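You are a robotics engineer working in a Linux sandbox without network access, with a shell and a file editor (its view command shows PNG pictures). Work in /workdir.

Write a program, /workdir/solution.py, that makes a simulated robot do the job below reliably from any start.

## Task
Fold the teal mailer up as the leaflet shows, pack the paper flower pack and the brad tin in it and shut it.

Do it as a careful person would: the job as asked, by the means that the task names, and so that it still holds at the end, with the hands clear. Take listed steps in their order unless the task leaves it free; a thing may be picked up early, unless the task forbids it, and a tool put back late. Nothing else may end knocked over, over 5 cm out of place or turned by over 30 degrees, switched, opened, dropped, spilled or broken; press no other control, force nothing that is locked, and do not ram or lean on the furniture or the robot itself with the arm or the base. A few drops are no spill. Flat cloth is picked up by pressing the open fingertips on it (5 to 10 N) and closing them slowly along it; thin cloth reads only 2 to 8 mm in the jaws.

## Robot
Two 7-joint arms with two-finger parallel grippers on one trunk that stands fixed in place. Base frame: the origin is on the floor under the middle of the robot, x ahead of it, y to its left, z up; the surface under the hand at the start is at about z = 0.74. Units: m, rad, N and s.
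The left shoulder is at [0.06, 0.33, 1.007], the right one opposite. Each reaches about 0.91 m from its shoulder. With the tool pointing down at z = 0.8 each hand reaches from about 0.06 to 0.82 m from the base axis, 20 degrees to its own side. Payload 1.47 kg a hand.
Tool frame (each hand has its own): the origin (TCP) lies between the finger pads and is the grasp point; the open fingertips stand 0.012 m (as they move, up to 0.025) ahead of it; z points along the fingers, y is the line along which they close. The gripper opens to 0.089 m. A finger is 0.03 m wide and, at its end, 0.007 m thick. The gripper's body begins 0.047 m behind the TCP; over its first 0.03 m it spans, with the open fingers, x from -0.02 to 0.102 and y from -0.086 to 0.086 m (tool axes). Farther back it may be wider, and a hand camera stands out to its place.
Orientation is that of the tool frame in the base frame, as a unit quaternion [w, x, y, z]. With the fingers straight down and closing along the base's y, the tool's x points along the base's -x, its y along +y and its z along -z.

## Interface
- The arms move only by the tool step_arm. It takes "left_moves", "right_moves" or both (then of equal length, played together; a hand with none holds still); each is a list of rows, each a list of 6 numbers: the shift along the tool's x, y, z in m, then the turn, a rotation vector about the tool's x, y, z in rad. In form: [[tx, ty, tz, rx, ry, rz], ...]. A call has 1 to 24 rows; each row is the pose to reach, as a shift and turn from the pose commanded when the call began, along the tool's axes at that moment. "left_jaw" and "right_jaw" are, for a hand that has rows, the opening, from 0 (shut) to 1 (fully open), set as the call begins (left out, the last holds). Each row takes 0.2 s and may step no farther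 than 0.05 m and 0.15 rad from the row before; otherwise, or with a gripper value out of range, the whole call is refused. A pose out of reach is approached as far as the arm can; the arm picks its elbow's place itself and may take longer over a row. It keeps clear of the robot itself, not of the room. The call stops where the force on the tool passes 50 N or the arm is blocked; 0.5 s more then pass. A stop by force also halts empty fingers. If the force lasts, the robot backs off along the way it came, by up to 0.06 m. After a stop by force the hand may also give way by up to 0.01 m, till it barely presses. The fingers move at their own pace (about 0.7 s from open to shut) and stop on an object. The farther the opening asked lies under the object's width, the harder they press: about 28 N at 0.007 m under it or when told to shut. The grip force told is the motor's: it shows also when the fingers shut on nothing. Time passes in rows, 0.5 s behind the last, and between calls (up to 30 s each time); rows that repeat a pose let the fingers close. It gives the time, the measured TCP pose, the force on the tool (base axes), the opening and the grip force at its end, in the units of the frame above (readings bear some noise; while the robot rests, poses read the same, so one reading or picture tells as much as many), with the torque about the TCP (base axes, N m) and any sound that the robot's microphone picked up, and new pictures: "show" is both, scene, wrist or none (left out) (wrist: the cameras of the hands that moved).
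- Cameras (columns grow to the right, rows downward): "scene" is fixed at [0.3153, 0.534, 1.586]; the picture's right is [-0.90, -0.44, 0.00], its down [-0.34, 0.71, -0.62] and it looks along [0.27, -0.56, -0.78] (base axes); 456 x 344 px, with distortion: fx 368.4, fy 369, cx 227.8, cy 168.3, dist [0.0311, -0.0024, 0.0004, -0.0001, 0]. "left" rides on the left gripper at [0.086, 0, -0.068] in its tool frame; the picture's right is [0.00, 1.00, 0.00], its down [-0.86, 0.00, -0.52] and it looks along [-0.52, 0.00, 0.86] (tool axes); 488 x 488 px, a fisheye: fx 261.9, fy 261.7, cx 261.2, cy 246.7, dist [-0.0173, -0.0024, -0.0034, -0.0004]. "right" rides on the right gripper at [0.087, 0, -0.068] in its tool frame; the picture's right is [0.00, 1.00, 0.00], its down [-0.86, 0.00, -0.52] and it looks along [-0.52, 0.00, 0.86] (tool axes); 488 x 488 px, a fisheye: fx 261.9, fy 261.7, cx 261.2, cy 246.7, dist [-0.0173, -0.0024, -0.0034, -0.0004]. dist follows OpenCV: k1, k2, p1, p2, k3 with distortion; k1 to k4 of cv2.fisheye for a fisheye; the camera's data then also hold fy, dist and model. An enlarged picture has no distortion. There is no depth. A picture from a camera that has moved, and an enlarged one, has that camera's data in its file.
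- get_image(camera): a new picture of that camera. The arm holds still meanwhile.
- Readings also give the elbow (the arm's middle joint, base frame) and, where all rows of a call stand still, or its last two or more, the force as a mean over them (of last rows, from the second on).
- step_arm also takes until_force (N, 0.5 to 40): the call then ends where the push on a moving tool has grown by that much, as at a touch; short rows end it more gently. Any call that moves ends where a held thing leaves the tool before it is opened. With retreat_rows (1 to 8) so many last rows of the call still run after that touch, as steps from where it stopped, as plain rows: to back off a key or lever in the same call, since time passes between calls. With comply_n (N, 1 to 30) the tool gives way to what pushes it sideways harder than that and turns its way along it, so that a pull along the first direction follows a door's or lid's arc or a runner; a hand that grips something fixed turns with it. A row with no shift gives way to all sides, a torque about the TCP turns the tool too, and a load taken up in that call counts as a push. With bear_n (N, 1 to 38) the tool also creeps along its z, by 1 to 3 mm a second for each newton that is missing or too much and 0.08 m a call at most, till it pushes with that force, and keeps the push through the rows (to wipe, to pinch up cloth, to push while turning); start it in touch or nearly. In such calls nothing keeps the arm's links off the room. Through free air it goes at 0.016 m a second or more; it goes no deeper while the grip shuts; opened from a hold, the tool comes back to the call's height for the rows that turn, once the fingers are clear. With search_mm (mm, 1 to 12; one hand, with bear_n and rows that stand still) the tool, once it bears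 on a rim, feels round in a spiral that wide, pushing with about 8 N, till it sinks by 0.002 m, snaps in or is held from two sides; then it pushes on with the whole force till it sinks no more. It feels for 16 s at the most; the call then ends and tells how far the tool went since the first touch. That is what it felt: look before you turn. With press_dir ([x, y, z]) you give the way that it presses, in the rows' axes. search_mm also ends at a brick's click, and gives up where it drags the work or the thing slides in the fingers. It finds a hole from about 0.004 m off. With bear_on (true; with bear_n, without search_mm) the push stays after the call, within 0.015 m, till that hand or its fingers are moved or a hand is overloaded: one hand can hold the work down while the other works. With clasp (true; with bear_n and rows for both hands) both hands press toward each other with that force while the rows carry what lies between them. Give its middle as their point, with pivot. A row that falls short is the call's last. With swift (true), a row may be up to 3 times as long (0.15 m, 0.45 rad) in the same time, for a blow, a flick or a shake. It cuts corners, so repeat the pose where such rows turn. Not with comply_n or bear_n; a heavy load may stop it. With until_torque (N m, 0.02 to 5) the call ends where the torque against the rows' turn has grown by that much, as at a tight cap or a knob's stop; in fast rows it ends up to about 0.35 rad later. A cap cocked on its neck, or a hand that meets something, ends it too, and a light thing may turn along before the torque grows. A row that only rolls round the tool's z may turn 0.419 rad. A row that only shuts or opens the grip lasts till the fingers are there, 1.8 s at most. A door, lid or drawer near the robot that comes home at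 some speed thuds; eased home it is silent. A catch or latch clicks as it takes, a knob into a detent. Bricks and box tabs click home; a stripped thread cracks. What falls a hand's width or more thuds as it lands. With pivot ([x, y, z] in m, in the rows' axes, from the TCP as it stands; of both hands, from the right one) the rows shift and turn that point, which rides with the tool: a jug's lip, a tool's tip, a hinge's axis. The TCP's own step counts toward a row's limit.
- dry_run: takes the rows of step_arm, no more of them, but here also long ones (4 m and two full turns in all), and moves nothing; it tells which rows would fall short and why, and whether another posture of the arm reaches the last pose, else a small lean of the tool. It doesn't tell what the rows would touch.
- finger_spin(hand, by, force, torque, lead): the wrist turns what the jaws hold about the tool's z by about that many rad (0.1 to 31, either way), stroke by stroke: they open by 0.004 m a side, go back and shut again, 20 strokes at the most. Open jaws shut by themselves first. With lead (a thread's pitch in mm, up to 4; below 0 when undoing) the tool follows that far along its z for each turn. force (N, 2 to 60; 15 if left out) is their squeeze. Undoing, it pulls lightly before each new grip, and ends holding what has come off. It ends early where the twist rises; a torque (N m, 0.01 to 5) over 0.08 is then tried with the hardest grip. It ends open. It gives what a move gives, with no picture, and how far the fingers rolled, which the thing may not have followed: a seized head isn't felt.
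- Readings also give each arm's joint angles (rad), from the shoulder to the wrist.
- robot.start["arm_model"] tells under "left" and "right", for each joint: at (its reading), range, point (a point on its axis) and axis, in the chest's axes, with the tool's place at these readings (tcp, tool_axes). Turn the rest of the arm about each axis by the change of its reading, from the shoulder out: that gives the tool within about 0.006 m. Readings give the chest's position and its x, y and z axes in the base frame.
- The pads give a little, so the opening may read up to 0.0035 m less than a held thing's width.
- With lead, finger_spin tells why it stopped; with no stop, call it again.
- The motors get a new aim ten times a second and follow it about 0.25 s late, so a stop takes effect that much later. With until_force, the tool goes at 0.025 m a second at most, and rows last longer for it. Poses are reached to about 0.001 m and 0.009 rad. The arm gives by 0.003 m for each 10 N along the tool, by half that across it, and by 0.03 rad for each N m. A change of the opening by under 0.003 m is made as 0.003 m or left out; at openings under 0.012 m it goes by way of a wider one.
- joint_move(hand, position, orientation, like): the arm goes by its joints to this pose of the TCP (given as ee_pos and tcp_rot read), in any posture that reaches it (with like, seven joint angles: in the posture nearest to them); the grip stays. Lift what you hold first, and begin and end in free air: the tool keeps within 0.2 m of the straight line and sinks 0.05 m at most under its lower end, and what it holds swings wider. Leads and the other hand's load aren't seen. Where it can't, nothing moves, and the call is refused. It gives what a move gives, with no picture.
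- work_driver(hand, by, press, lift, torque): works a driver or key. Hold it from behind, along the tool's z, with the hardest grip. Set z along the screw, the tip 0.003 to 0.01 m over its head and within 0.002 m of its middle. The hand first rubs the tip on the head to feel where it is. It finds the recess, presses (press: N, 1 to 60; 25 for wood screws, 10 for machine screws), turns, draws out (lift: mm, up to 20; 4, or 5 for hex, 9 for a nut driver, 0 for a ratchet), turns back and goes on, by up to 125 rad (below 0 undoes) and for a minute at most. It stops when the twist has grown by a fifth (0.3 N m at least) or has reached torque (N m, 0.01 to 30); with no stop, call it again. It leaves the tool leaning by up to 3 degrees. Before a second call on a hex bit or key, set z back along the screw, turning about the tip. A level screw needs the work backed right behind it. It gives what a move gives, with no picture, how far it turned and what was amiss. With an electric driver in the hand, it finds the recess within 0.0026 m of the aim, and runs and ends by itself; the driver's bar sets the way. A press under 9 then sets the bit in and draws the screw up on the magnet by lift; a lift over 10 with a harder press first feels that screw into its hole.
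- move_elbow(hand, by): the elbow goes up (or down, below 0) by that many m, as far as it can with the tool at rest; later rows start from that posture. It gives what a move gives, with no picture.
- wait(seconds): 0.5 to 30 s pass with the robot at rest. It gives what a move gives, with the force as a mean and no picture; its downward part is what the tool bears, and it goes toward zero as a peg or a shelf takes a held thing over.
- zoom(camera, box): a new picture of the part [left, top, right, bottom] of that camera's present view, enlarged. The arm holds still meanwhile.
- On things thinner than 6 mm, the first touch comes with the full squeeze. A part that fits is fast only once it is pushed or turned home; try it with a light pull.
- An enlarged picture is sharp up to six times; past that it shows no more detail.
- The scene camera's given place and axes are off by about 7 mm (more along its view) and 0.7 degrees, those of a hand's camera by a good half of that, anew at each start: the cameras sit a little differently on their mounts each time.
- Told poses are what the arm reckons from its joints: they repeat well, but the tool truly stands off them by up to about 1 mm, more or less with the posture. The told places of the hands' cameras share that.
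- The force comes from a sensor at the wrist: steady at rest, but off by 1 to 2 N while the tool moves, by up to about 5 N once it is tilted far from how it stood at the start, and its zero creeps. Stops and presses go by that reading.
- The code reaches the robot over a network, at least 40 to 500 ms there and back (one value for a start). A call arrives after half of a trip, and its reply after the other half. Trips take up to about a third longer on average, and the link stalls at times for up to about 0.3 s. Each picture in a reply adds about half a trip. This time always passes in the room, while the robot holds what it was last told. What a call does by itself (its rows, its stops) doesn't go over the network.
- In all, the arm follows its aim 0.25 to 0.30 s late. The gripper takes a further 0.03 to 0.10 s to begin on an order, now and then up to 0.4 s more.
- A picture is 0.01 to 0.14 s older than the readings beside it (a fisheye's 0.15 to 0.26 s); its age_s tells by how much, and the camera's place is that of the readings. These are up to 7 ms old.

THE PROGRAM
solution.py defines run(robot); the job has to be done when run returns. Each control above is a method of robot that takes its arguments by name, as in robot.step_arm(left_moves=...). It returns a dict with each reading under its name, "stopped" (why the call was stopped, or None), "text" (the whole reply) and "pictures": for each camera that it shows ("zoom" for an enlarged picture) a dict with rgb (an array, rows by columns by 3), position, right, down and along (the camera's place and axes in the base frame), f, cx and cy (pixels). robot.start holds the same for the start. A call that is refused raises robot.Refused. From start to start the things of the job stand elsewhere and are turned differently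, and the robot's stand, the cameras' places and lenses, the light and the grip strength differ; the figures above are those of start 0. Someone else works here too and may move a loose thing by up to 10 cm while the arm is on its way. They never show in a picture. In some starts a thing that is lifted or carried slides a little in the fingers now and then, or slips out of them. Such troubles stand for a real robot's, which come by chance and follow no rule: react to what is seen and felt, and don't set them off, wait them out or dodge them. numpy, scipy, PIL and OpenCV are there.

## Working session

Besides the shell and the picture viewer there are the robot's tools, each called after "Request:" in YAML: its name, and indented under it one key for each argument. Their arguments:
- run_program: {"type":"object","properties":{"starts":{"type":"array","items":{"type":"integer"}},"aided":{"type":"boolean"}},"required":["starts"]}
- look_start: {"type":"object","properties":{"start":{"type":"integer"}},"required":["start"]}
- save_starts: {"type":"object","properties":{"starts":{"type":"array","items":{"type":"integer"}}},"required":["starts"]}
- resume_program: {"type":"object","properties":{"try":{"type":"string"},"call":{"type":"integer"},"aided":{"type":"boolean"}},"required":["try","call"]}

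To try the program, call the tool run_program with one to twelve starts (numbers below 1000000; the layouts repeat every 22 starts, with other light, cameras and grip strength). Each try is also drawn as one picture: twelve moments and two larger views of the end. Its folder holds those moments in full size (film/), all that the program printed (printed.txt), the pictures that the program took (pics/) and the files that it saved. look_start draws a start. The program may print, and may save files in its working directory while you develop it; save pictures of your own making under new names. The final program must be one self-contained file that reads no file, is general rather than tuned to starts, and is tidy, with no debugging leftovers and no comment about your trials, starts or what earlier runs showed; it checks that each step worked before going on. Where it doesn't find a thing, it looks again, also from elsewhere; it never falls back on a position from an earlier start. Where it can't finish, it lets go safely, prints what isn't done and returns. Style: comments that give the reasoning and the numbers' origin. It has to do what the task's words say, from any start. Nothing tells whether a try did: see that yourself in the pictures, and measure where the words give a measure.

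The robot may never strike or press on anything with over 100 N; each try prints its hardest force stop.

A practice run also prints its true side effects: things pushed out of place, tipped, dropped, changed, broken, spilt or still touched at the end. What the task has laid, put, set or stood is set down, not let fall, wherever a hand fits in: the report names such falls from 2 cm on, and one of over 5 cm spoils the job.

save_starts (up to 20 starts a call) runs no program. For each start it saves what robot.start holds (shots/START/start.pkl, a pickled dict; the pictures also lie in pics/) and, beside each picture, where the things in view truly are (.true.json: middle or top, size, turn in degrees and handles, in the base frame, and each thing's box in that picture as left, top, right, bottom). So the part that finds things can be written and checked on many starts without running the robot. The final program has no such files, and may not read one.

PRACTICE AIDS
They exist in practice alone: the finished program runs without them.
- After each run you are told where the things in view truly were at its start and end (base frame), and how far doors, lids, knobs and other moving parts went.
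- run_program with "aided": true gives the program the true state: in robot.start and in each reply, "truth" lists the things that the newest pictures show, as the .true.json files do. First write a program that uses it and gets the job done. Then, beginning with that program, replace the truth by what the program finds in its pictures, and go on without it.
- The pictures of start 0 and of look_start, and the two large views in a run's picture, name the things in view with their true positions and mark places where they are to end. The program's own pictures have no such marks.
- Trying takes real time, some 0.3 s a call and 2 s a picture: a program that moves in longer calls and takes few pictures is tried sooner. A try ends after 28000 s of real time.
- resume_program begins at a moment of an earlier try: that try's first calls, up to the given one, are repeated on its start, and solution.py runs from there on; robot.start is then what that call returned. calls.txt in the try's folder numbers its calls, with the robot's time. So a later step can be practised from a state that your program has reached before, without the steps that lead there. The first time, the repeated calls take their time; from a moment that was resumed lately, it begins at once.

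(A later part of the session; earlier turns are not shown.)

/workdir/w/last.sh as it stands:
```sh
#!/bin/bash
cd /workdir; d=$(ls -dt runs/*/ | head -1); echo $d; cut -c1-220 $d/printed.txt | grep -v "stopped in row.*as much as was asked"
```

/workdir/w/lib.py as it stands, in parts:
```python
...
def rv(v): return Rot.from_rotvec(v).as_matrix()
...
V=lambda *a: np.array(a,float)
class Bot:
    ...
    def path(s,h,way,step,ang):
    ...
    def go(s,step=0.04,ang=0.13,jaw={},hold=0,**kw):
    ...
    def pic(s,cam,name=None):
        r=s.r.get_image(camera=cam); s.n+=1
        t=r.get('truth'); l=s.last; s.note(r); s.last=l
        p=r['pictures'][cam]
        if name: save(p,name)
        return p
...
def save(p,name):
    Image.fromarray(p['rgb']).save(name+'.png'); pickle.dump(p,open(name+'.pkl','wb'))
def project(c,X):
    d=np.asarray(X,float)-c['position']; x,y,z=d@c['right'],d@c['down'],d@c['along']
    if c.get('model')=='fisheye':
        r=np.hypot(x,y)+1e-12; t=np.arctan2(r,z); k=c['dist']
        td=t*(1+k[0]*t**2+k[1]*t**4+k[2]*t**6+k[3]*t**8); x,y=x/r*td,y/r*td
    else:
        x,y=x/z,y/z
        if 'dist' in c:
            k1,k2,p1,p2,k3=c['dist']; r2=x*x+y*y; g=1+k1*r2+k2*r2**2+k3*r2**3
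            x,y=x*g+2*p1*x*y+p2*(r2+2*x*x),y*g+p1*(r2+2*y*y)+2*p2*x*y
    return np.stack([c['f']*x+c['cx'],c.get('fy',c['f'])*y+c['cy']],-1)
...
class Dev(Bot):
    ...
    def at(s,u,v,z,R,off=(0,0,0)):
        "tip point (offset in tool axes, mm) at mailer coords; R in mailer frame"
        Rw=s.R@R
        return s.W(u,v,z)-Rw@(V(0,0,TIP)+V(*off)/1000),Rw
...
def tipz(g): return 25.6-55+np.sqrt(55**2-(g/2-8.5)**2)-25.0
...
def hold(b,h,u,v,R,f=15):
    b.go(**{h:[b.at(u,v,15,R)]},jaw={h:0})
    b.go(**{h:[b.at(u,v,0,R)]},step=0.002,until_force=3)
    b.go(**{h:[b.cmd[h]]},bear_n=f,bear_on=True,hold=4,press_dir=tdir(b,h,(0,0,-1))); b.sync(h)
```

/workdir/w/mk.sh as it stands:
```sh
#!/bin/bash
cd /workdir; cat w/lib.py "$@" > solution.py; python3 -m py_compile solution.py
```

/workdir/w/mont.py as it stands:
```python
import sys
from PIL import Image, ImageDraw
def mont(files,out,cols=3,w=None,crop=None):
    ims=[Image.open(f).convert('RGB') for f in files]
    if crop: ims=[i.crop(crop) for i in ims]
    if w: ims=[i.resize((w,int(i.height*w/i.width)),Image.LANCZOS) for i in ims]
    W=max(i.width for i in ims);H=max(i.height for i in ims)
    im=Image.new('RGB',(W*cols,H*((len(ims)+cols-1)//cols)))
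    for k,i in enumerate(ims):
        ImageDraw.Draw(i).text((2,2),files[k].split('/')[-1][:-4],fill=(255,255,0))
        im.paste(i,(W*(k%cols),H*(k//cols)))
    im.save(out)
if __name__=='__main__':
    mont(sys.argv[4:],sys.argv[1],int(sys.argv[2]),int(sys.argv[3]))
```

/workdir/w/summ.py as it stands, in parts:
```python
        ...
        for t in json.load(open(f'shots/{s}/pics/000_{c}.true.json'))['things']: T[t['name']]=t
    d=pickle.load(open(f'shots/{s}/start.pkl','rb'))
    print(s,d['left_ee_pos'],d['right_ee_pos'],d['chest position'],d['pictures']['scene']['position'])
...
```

```bash
cd /workdir
cat > w/lay.py <<'E'
import sys; sys.path.insert(0,'w')
from lib import *
S=0.3
xs,ys=np.meshgrid(np.arange(1100,250,-1/S),np.arange(600,-600,-1/S),indexing='ij')
X=np.stack([xs,ys,xs*0+741],-1)/1000
tiles=[]
for s in range(22):
    d=pickle.load(open(f'shots/{s}/start.pkl','rb'))
    out=np.zeros(X.shape,np.uint8); best=np.full(X.shape[:2],-1e9)
    for c,p in d['pictures'].items():
        m=project(p,X).astype(np.float32); im=cv2.remap(p['rgb'],m[...,0],m[...,1],cv2.INTER_LINEAR)
        h,w=p['rgb'].shape[:2]
        ok=(m>2).all(-1)&(m[...,0]<w-3)&(m[...,1]<h-3)&((X-p['position'])@p['along']>0)
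        sc=-np.linalg.norm(X-p['position'],axis=-1)
        if c!='scene': ok&=(np.hypot(m[...,0]-261,m[...,1]-247)<270)&(m[...,1]<400)&(im.max(-1)>55)
        else: sc-=1
        sc[~ok]=-1e9; u=sc>best; out[u]=im[u]; best=np.maximum(best,sc)
    for x in (300,400,500,600,700,800,900): out[int((1100-x)*S),::4]=(255,0,0)
    out[::4,int(600*S)]=(255,0,0)
    cv2.putText(out,str(s),(2,16),0,.6,(255,0,0),2); tiles.append(out)
tiles+=[tiles[0]*0]*3
Image.fromarray(np.vstack([np.hstack(tiles[i*5:i*5+5]) for i in range(5)])).save('w/a.png')
E
python3 w/lay.py
```

```text
(no output)
```

View /workdir/w/a.png

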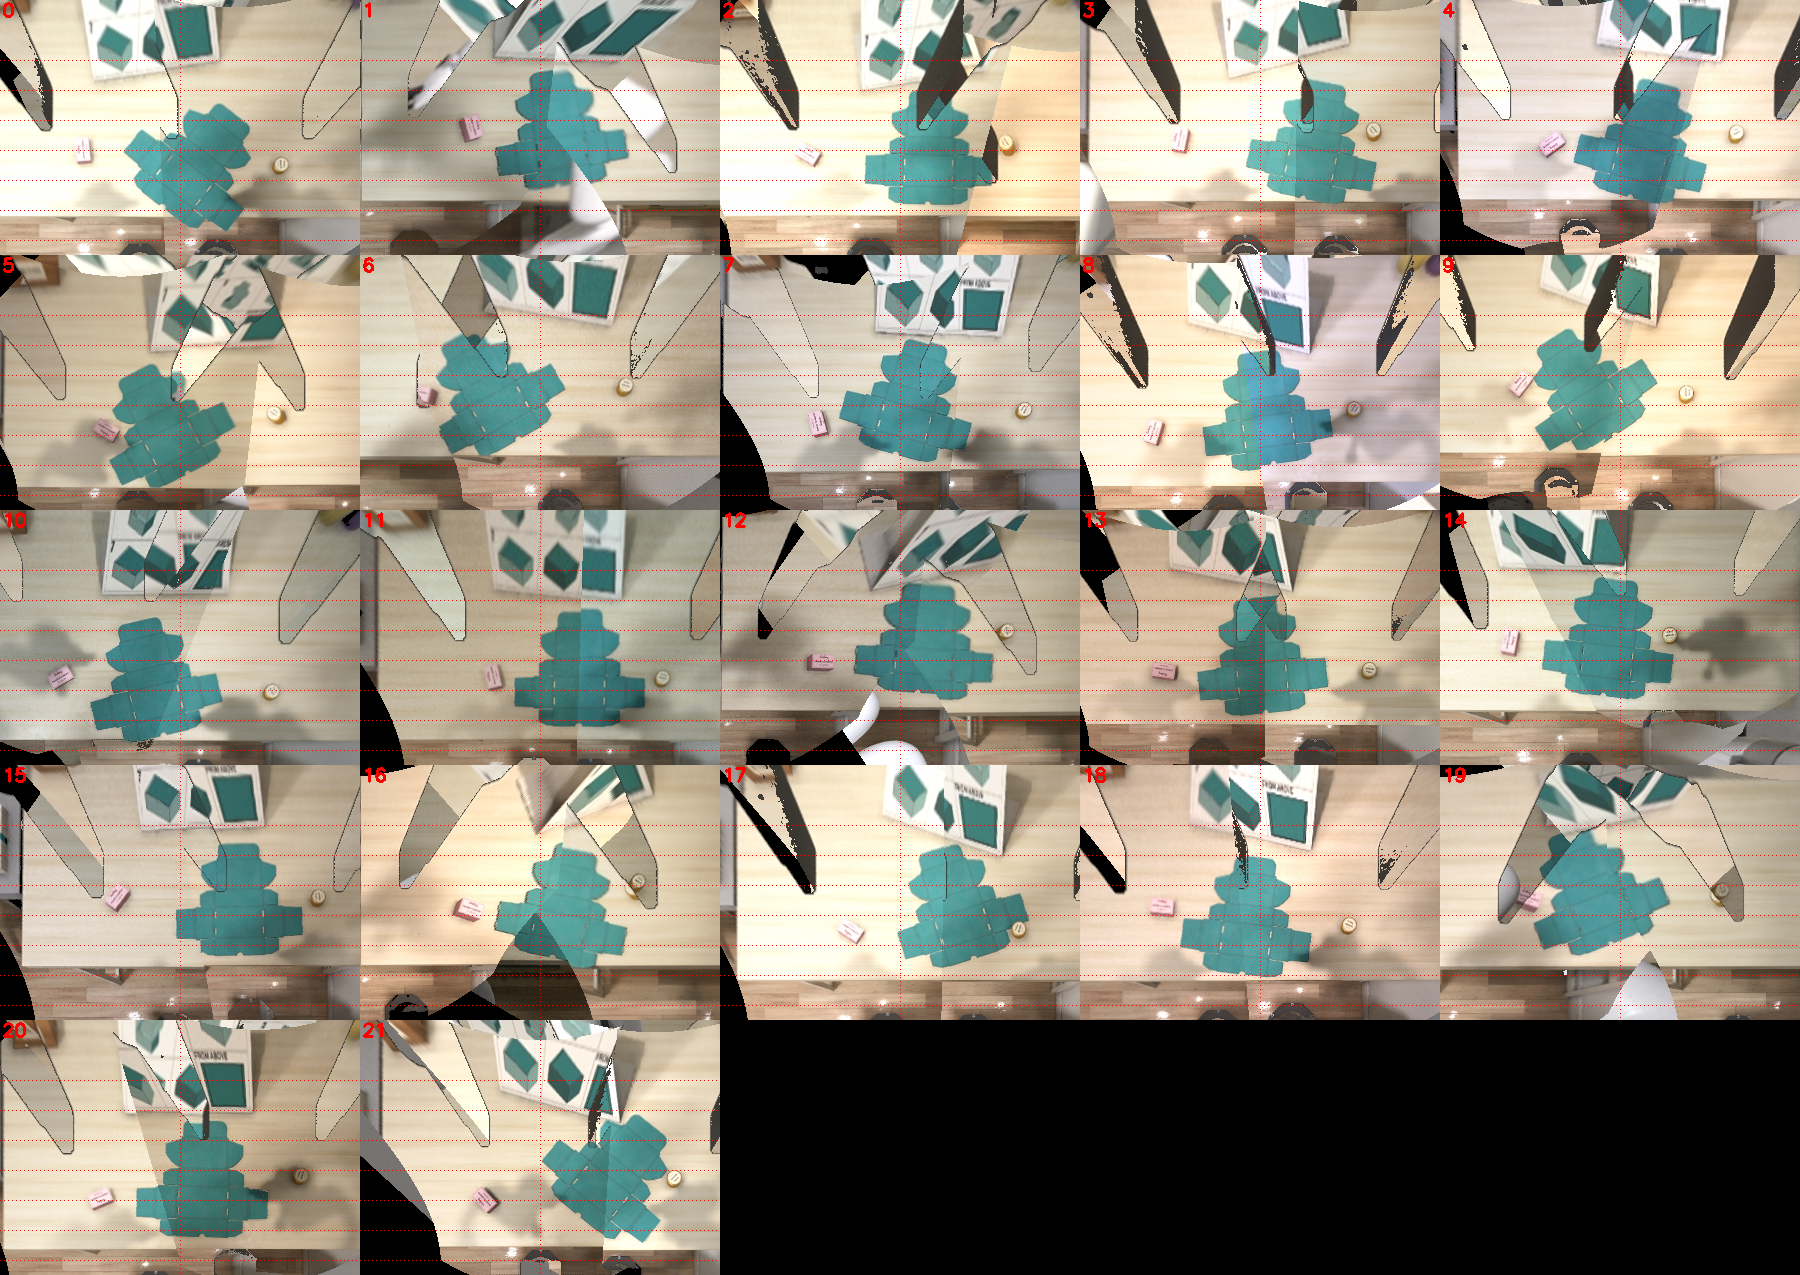

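```bash
cd /workdir
cat > w/kin.py <<'E'
import sys; sys.path.insert(0,'/workdir/w')
from lib import *
M=pickle.load(open('/workdir/shots/0/start.pkl','rb'))['arm_model']
def fk(h,q):
    m=M[h]; R=np.eye(3); t=V(0,0,1.007); P=[];A=[]
    for i in range(7):
        p=V(*m['point'][i]);a=V(*m['axis'][i]);a/=np.linalg.norm(a)
        P.append(R@p+t);A.append(R@a)
        Q=rv(a*(q[i]-m['at'][i])); t=t+R@(p-Q@p); R=R@Q
    return R@V(*m['tcp'])+t,R@np.array(m['tool_axes']).T,np.array(P),np.array(A)
def ik(h,p,R,q0=None,it=150):
    rg=np.array(M[h]['range']); q=np.array(M[h]['at'] if q0 is None else q0,float)
    for k in range(it):
        x,Rx_,P,A=fk(h,q); e=np.r_[p-x,0.3*Rot.from_matrix(R@Rx_.T).as_rotvec()]
        if np.linalg.norm(e)<2e-4: break
        J=np.vstack([np.cross(A,x-P).T,0.3*A.T])
        dq=J.T@np.linalg.solve(J@J.T+1e-4*np.eye(6),e); dq*=min(1,0.3/np.abs(dq).max())
        q=q+dq; q[6]=(q[6]+np.pi)%(2*np.pi)-np.pi; q[:6]=np.clip(q[:6],rg[:6,0],rg[:6,1])
    return q,np.linalg.norm(e)
def ori(d,c):
    z=-V(*d)/np.linalg.norm(d); x=V(*c)-z*(V(*c)@z); x/=np.linalg.norm(x)
    return np.c_[x,np.cross(z,x),z]
def margin(h,tip,d):
    "spare reach (m): shoulder to wrist centre against the stretched arm"
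    d=V(*d)/np.linalg.norm(d); S=V(.06,.33 if h=='left' else -.33,1.007)
    w=tip+d*(0.025+0.150+0.097)-S; a=w@d; r=np.linalg.norm(w-a*d)
    return 0.649-np.hypot(a,r-0.076)
if __name__=='__main__':
    print([np.linalg.norm(np.array(M['left']['point'][i+1])-M['left']['point'][i]).round(4) for i in range(6)])
    s=lambda a:np.sin(np.radians(a)); c=lambda a:np.cos(np.radians(a))
    for x0 in (.40,.46,.49):
        print(x0,'front overfold',[round(margin('right',V(x0-.0535-.035*c(a),-.04,.741+.035*s(a)),(-c(a),0,s(a))),3) for a in (45,90,120,140)],
         'wing',[round(margin('right',V(x0+.0535+.125*c(a),-.065,.741+.125*s(a)),(.4*c(a),-.9,.4*s(a))),3) for a in (30,90,140)],
         'behind',round(margin('right',V(x0+.085,-.07,.785),(.6,-.7,.38)),3),'hold back',round(margin('left',V(x0+.09,.05,.743),(.2,.3,1)),3))
E
python3 w/kin.py
```

```text
[np.float64(0.0), np.float64(0.2931), np.float64(0.0525), np.float64(0.3512), np.float64(0.0), np.float64(0.1232)]
0.4 front overfold [np.float64(0.419), np.float64(0.315), np.float64(0.19), np.float64(0.108)] wing [np.float64(0.106), np.float64(0.33), np.float64(0.471)] behind 0.112 hold back 0.202
0.46 front overfold [np.float64(0.396), np.float64(0.271), np.float64(0.138), np.float64(0.054)] wing [np.float64(0.048), np.float64(0.27), np.float64(0.418)] behind 0.053 hold back 0.147
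0.49 front overfold [np.float64(0.381), np.float64(0.248), np.float64(0.112), np.float64(0.026)] wing [np.float64(0.018), np.float64(0.24), np.float64(0.391)] behind 0.023 hold back 0.118
```

```bash
cd /workdir; ls; ls w runs; cat w/lib.py
```

```text
__pycache__
pics
runs
shots
solution.py
start0
w
runs:
003_start7
004_start13
005_start13
006_start13
007_start13
008_start13
009_start13
010_start13
011_start13
012_start13
013_start13
014_start13
015_start13

w:
a.png
b.png
e1.py
e2.py
e3.py
geo.py
kin.py
last.sh
lay.py
lib.py
m_left0.png
m_left1.png
m_right0.png
m_right1.png
m_scene0.png
m_scene1.png
mk.sh
mont.py
ortho.py
summ.py
import numpy as np, pickle, cv2
from PIL import Image
from scipy.spatial.transform import Rotation as Rot
np.set_printoptions(precision=1,suppress=True,linewidth=200)
def q2R(q): return Rot.from_quat([q[1],q[2],q[3],q[0]]).as_matrix()
def R2q(R):
    q=Rot.from_matrix(R).as_quat(); return [float(q[3]),float(q[0]),float(q[1]),float(q[2])]
def rv(v): return Rot.from_rotvec(v).as_matrix()
def Rz(d): return rv([0,0,np.radians(d)])
def Ry(d): return rv([0,np.radians(d),0])
def Rx(d): return rv([np.radians(d),0,0])
DOWN=np.diag([-1.,1,-1])
V=lambda *a: np.array(a,float)
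class Bot:
    def __init__(s,robot):
        s.r=robot; s.last=robot.start; s.cmd={}; s.jaw={}; s.T={}; s.n=0
        for h in ('left','right'): s.sync(h); s.jaw[h]=min(1,s.last[h+'_finger_gap']/0.0888)
        s.note(robot.start)
    def note(s,r):
        s.last=r
        t=r.get('truth')
        if t:
            if isinstance(t,dict): t=t['things']
            for x in t: s.T[x['name'].replace('teal mailer ','')]=x
            s.fresh=[x['name'].replace('teal mailer ','') for x in t]
    def pose(s,h): return np.array(s.last[h+'_ee_pos']),q2R(s.last[h+'_tcp_rot'])
    def force(s,h): return np.array(s.last[h+'_wrist_force'])
    def sync(s,h): s.cmd[h]=s.pose(h)
    def path(s,h,way,step,ang):
        p,R=s.cmd[h]; out=[]
        for p1,R1 in way:
            if R1 is None: R1=R
            w=Rot.from_matrix(R.T@R1).as_rotvec()
            n=int(max(1,np.ceil(np.linalg.norm(p1-p)/step-1e-6),np.ceil(np.linalg.norm(w)/ang-1e-6)))
            out+=[(p+(p1-p)*k/n,R@rv(w*k/n)) for k in range(1,n+1)]
            p,R=p1,R1
        return out
    def go(s,step=0.04,ang=0.13,jaw={},hold=0,**kw):
        P={h:s.path(h,kw.pop(h),step,ang) for h in ('left','right') if h in kw}
        n=max(len(v) for v in P.values())+hold
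        for h in P: P[h]+=[P[h][-1]]*(n-len(P[h]))
        show=kw.pop('show',None)
        for i in range(0,n,24):
            a=dict(kw)
            for h in P:
                p0,R0=s.cmd[h]
                a[h+'_moves']=[[float(x) for x in np.r_[R0.T@(p-p0),Rot.from_matrix(R0.T@R).as_rotvec()]] for p,R in P[h][i:i+24]]
                if h in jaw: a[h+'_jaw']=jaw[h]; s.jaw[h]=jaw[h]
            if show and i+24>=n: a['show']=show
            r=s.r.step_arm(**a); s.note(r); s.n+=1
            if r['stopped']:
                for h in P: s.sync(h)
                print('   stopped:',r['stopped']); return r
            for h in P: s.cmd[h]=P[h][min(n,i+24)-1]
        for h in P:
            e=np.linalg.norm(s.pose(h)[0]-s.cmd[h][0])
            if e>0.004: print('   off',h,round(e*1000,1),[l for l in r['text'].split('\n') if not l.startswith(('left_','right_','chest','time'))][:3])
        return r
    def pic(s,cam,name=None):
        r=s.r.get_image(camera=cam); s.n+=1
        t=r.get('truth'); l=s.last; s.note(r); s.last=l
        p=r['pictures'][cam]
        if name: save(p,name)
        return p
    def zoom(s,cam,box,name=None):
        r=s.r.zoom(camera=cam,box=[float(b) for b in box]); s.n+=1
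        l=s.last; s.note(r); s.last=l
        p=r['pictures']['zoom']
        if name: save(p,name)
        return p
def save(p,name):
    Image.fromarray(p['rgb']).save(name+'.png'); pickle.dump(p,open(name+'.pkl','wb'))
def project(c,X):
    d=np.asarray(X,float)-c['position']; x,y,z=d@c['right'],d@c['down'],d@c['along']
    if c.get('model')=='fisheye':
        r=np.hypot(x,y)+1e-12; t=np.arctan2(r,z); k=c['dist']
        td=t*(1+k[0]*t**2+k[1]*t**4+k[2]*t**6+k[3]*t**8); x,y=x/r*td,y/r*td
    else:
        x,y=x/z,y/z
        if 'dist' in c:
            k1,k2,p1,p2,k3=c['dist']; r2=x*x+y*y; g=1+k1*r2+k2*r2**2+k3*r2**3
            x,y=x*g+2*p1*x*y+p2*(r2+2*x*x),y*g+p1*(r2+2*y*y)+2*p2*x*y
    return np.stack([c['f']*x+c['cx'],c.get('fy',c['f'])*y+c['cy']],-1)
def true_frame(T):
    m=T['teal mailer']; c=np.array(m['centre']); c[2]=0.74; th=m['yaw']+90
    best=None
    for a,b,nom in (('left wall top','right wall top',90),):
        pass
    return c,th
TIP=0.025
class Dev(Bot):
    def __init__(s,robot):
        super().__init__(robot); s.c=None
        if 'teal mailer' in s.T: s.frame()
    def frame(s):
        m=s.T['teal mailer']; s.c=np.array(m['centre']); s.c[2]=0.74; th=m['yaw']+90
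        a,b=s.T.get('left outer wall'),s.T.get('right outer wall')
        if a and b and 'left outer wall' in s.fresh and 'right outer wall' in s.fresh:
            d=np.array(a['pivot'])-b['pivot']; th=np.degrees(np.arctan2(d[1],d[0]))-90
        s.th=th; s.R=Rz(th)
    def W(s,u,v,z): return s.c+s.R@V(u,v,z)/1000
    def at(s,u,v,z,R,off=(0,0,0)):
        "tip point (offset in tool axes, mm) at mailer coords; R in mailer frame"
        Rw=s.R@R
        return s.W(u,v,z)-Rw@(V(0,0,TIP)+V(*off)/1000),Rw
    def tip(s,h,off=(0,0,0)):
        p,R=s.pose(h); return s.R.T@(p+R@(V(0,0,TIP)+V(*off)/1000)-s.c)*1000
    def F(s,h): return s.R.T@s.force(h)
    def ang(s,*names):
        if not names: names=[k for k in s.T if 'now' in s.T[k] and abs(s.T[k]['now'])>0.9]
        sh=lambda k:''.join(w[0] for w in k.split()).upper()
        m=s.T['teal mailer']
        return ' '.join(f"{sh(k)}={s.T[k]['now']:.0f}{'' if k in s.fresh else '?'}" for k in names if k in s.T)+f" | M {s.R.T@(np.array(m['centre'])-s.c)*1000} {m['yaw']+90-s.th:.0f} t{m['tilt']}"
    def rep(s,msg,*names):
        print(f"[{s.n}] {msg}: L{s.tip('left')} F{s.F('left')} R{s.tip('right')} F{s.F('right')}",s.ang(*names))
    def snap(s,name,u=20,v=0,z=40,size=0.2):
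        c=s.r.start['pictures'].get('scene') if 'pictures' in s.r.start else None
        if c is None: c=getattr(s,'sc',None) or s.pic('scene')
        s.sc=c
        X=s.W(u,v,z); x,y=project(c,X); w=size*c['f']/((X-c['position'])@c['along'])
        return s.zoom('scene',[max(0,x-w),max(0,y-.75*w),min(456,x+w),min(344,y+.75*w)],name)
def tipz(g): return 25.6-55+np.sqrt(55**2-(g/2-8.5)**2)-25.0
def pad(g,side): return (0,side*g/2,tipz(g))
def jm(b,h,pose,like=None):
    kw={} if like is None else {'like':like}
    r=b.r.joint_move(hand=h,position=[float(x) for x in pose[0]],orientation=R2q(pose[1]),**kw); b.note(r); b.n+=1; b.cmd[h]=pose
    return r
def tdir(b,h,d): return [float(x) for x in b.cmd[h][1].T@b.R@V(*d)]
def hold(b,h,u,v,R,f=15):
    b.go(**{h:[b.at(u,v,15,R)]},jaw={h:0})
    b.go(**{h:[b.at(u,v,0,R)]},step=0.002,until_force=3)
    b.go(**{h:[b.cmd[h]]},bear_n=f,bear_on=True,hold=4,press_dir=tdir(b,h,(0,0,-1))); b.sync(h)
```

```bash
cd /workdir; cat w/kin.py; ls start0 start0/pics shots/13 shots/13/pics
```

```text
import sys; sys.path.insert(0,'/workdir/w')
from lib import *
M=pickle.load(open('/workdir/shots/0/start.pkl','rb'))['arm_model']
def fk(h,q):
    m=M[h]; R=np.eye(3); t=V(0,0,1.007); P=[];A=[]
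    for i in range(7):
        p=V(*m['point'][i]);a=V(*m['axis'][i]);a/=np.linalg.norm(a)
        P.append(R@p+t);A.append(R@a)
        Q=rv(a*(q[i]-m['at'][i])); t=t+R@(p-Q@p); R=R@Q
    return R@V(*m['tcp'])+t,R@np.array(m['tool_axes']).T,np.array(P),np.array(A)
def ik(h,p,R,q0=None,it=150):
    rg=np.array(M[h]['range']); q=np.array(M[h]['at'] if q0 is None else q0,float)
    for k in range(it):
        x,Rx_,P,A=fk(h,q); e=np.r_[p-x,0.3*Rot.from_matrix(R@Rx_.T).as_rotvec()]
        if np.linalg.norm(e)<2e-4: break
        J=np.vstack([np.cross(A,x-P).T,0.3*A.T])
        dq=J.T@np.linalg.solve(J@J.T+1e-4*np.eye(6),e); dq*=min(1,0.3/np.abs(dq).max())
        q=q+dq; q[6]=(q[6]+np.pi)%(2*np.pi)-np.pi; q[:6]=np.clip(q[:6],rg[:6,0],rg[:6,1])
    return q,np.linalg.norm(e)
def ori(d,c):
    z=-V(*d)/np.linalg.norm(d); x=V(*c)-z*(V(*c)@z); x/=np.linalg.norm(x)
    return np.c_[x,np.cross(z,x),z]
def margin(h,tip,d):
    "spare reach (m): shoulder to wrist centre against the stretched arm"
    d=V(*d)/np.linalg.norm(d); S=V(.06,.33 if h=='left' else -.33,1.007)
    w=tip+d*(0.025+0.150+0.097)-S; a=w@d; r=np.linalg.norm(w-a*d)
    return 0.649-np.hypot(a,r-0.076)
if __name__=='__main__':
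    print([np.linalg.norm(np.array(M['left']['point'][i+1])-M['left']['point'][i]).round(4) for i in range(6)])
    s=lambda a:np.sin(np.radians(a)); c=lambda a:np.cos(np.radians(a))
    for x0 in (.40,.46,.49):
        print(x0,'front overfold',[round(margin('right',V(x0-.0535-.035*c(a),-.04,.741+.035*s(a)),(-c(a),0,s(a))),3) for a in (45,90,120,140)],
         'wing',[round(margin('right',V(x0+.0535+.125*c(a),-.065,.741+.125*s(a)),(.4*c(a),-.9,.4*s(a))),3) for a in (30,90,140)],
         'behind',round(margin('right',V(x0+.085,-.07,.785),(.6,-.7,.38)),3),'hold back',round(margin('left',V(x0+.09,.05,.743),(.2,.3,1)),3))
shots/13:
pics
start.pkl

shots/13/pics:
000_left.json
000_left.png
000_left.true.json
000_right.json
000_right.png
000_right.true.json
000_scene.json
000_scene.png
000_scene.true.json

start0:
pics

start0/pics:
000_left.json
000_left.png
000_right.json
000_right.png
000_scene.json
000_scene.png
```

View /workdir/start0/pics/000_scene.png

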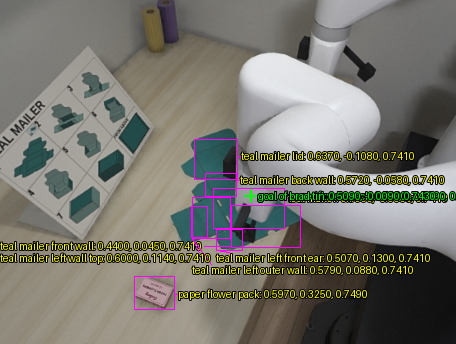

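```bash
cd /workdir; cat w/e1.py; echo ------; cat w/e2.py; echo -----; cat w/e3.py; ls runs/015_start13 runs/012_start13; cat runs/012_start13/calls.txt | cut -c1-150 | head -60
```

```text
def run(robot):
    b=Bot(robot)
    c,th=true_frame(b.T); print(c,th, type(robot.start['truth']))
    R=Rz(th)
    W=lambda u,v,z: c+R@V(u,v,z)/1000
    Rl=R@Ry(31)@DOWN
    def campose(X,Rt): return X-Rt@V(0.086,0,-0.068),Rt
    b.go(left=[(V(.4,.45,1.0),DOWN)],right=[campose(W(60,0,330),Rl)])
    p=b.pic('right','top'); print(b.last['text']); print(b.T.keys())
    for k in b.T:
        if 'lid' in k or 'tuck' in k or 'flap' in k: print(b.T[k])
    for i,(u,v) in enumerate([(-60,-110),(-60,0),(-60,110),(0,-150),(0,150),(70,-100),(70,100),(70,0),(190,-70),(190,70)]):
        x,y=project(p,W(u,v,3)); b.zoom('right',[x-62,y-62,x+62,y+62],f'z{i}')
    # look at the gripper
    b.go(right=[(V(.45,-.3,.9),DOWN)],left=[(V(.5,.3,.9),DOWN)],jaw={'left':0})
    p=b.pic('scene','s'); x,y=project(p,V(.5,.3,.95)); b.zoom('scene',[x-80,y-60,x+80,y+60],'g0')
    b.go(left=[(V(.5,.3,.9),Rz(90)@DOWN)]); b.zoom('scene',[x-80,y-60,x+80,y+60],'g1')
    b.go(left=[(V(.5,.3,.9),Rz(90)@DOWN)],jaw={'left':1},hold=4); b.zoom('scene',[x-80,y-60,x+80,y+60],'g2')
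    for j in (1,.75,.5,.25,0):
        b.go(left=[(V(.46,.26,.772),DOWN)],jaw={'left':j},hold=4)
        r=b.go(left=[(V(.46,.26,.745),DOWN)],step=0.002,until_force=3)
        print(j,r['left_ee_pos'],r['left_wrist_force'],r['left_finger_gap'],r['time'])
        if j==0: print(r['text'])
        r=b.go(left=[(V(.46,.26,.78),DOWN)])
        print(r['left_ee_pos'],r['left_wrist_force'])
------
def run(robot):
    b=Dev(robot); b.pic('scene'); b.frame()
    RL=Rx(-25)@DOWN
    b.go(left=[b.at(-5,45,20,RL),b.at(40,70,60,RL),b.at(90,60,60,Rx(-25)@Rz(90)@DOWN),b.at(90,60,60,Rx(-25)@Rz(179)@DOWN)]); hold(b,'left',90,60,Rx(-25)@Rz(179)@DOWN,15); b.frame()
    v=-45
    def rp(m): print(m,b.tip('right'),b.F('right'),b.ang('front wall'))
    def P(a,r=45):
        RR=Ry(-40 if a<100 else min(-10,-40+(a-100)*.6))@Rz(-179)@DOWN
        t=np.radians(a); return b.at(-53.5-r*np.cos(t)-4.5*np.sin(t),v,1.4+r*np.sin(t)-4.5*np.cos(t),RR,(13,0,-3))
    a0=65
    for a,w in ((114,0),(114,20),(130,0),(145,0),(160,0),(170,0),(178,0),(178,20)):
        r=b.go(right=[P(x) for x in np.linspace(a0,a,12)],hold=3); rp(f'push {a}')
        if w: b.note(robot.wait(seconds=w)); rp('   held')
        b.go(right=[P(x) for x in np.linspace(a-5,a0,10)]); rp(f'   free')
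        if np.linalg.norm(b.F('right'))>5 or r['stopped']: break
    b.snap('a')
-----
def run(robot):
    b=Dev(robot)
    # left camera looks at the right fingers
    X=V(.5,-.02,.90)
    Rl=Rx(-59)@Rz(90)@DOWN
    print(Rl)
    cam=X+V(0,.17,0)
    b.go(left=[(V(.5,.3,.95),Rz(90)@DOWN)],right=[(V(.5,-.3,.95),DOWN)])
    Rl=Rx(-59)@Rz(-90)@DOWN
    Rl=Rx(-121+62)@Rz(90)@DOWN
    # camera axis in base
    for name,Rl in (('a',Rx(-90)@Rz(90)@DOWN),):
        ax=Rl@V(-.52,0,.86); print(ax)
        b.go(left=[(V(.5,.06,.87),Rl)],right=[(V(.5,-.04,.92),DOWN)],jaw={'left':1,'right':0.15},hold=3)
        for k,Rr in enumerate((DOWN,Rz(-90)@DOWN)):
            b.go(right=[(V(.5,-.04,.92),Rr)])
            p=b.pic('left',f'a{k}'); x,y=project(p,V(.5,-.04,.915)); b.zoom('left',[x-60,y-60,x+60,y+60],f'b{k}')
    p=b.pic('right','c'); P,R=b.pose('right'); x,y=project(p,P+R@V(0,0,.015)); b.zoom('right',[x-60,y-60,x+60,y+60],'b2')
runs/012_start13:
calls.txt
film
film.png
pics
printed.txt
solution.py

runs/015_start13:
a.pkl
a.png
calls.txt
film
film.png
pics
printed.txt
solution.py
1 2.4 s step_arm
2 3.3 s step_arm
3 5.5 s step_arm
4 7.2 s step_arm
5 9.4 s step_arm
6 10.7 s step_arm
7 12.0 s step_arm
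8 13.3 s step_arm
9 14.6 s step_arm
10 15.9 s step_arm
11 17.1 s step_arm
12 18.4 s step_arm
13 19.7 s step_arm
14 21.0 s step_arm
15 22.2 s step_arm
16 23.3 s step_arm
17 25.0 s step_arm
18 25.9 s step_arm
19 28.2 s step_arm
20 29.9 s step_arm
21 33.1 s step_arm
22 35.5 s step_arm
23 37.9 s step_arm
24 39.6 s step_arm
25 41.3 s step_arm
26 43.0 s step_arm
27 44.7 s step_arm
28 46.4 s step_arm
29 48.1 s step_arm
30 50.0 s step_arm
31 51.9 s step_arm
32 54.8 s step_arm
33 59.1 s step_arm
34 61.4 s step_arm
35 63.1 s step_arm
36 64.2 s step_arm
37 68.3 s step_arm
38 69.9 s step_arm
39 71.2 s step_arm
40 76.1 s step_arm
41 77.8 s step_arm
42 79.2 s step_arm
43 84.7 s step_arm
44 85.6 s step_arm
45 87.3 s step_arm
46 88.8 s step_arm
47 94.2 s step_arm
48 95.7 s step_arm
49 97.5 s step_arm
50 99.2 s step_arm
51 119.9 s wait
```

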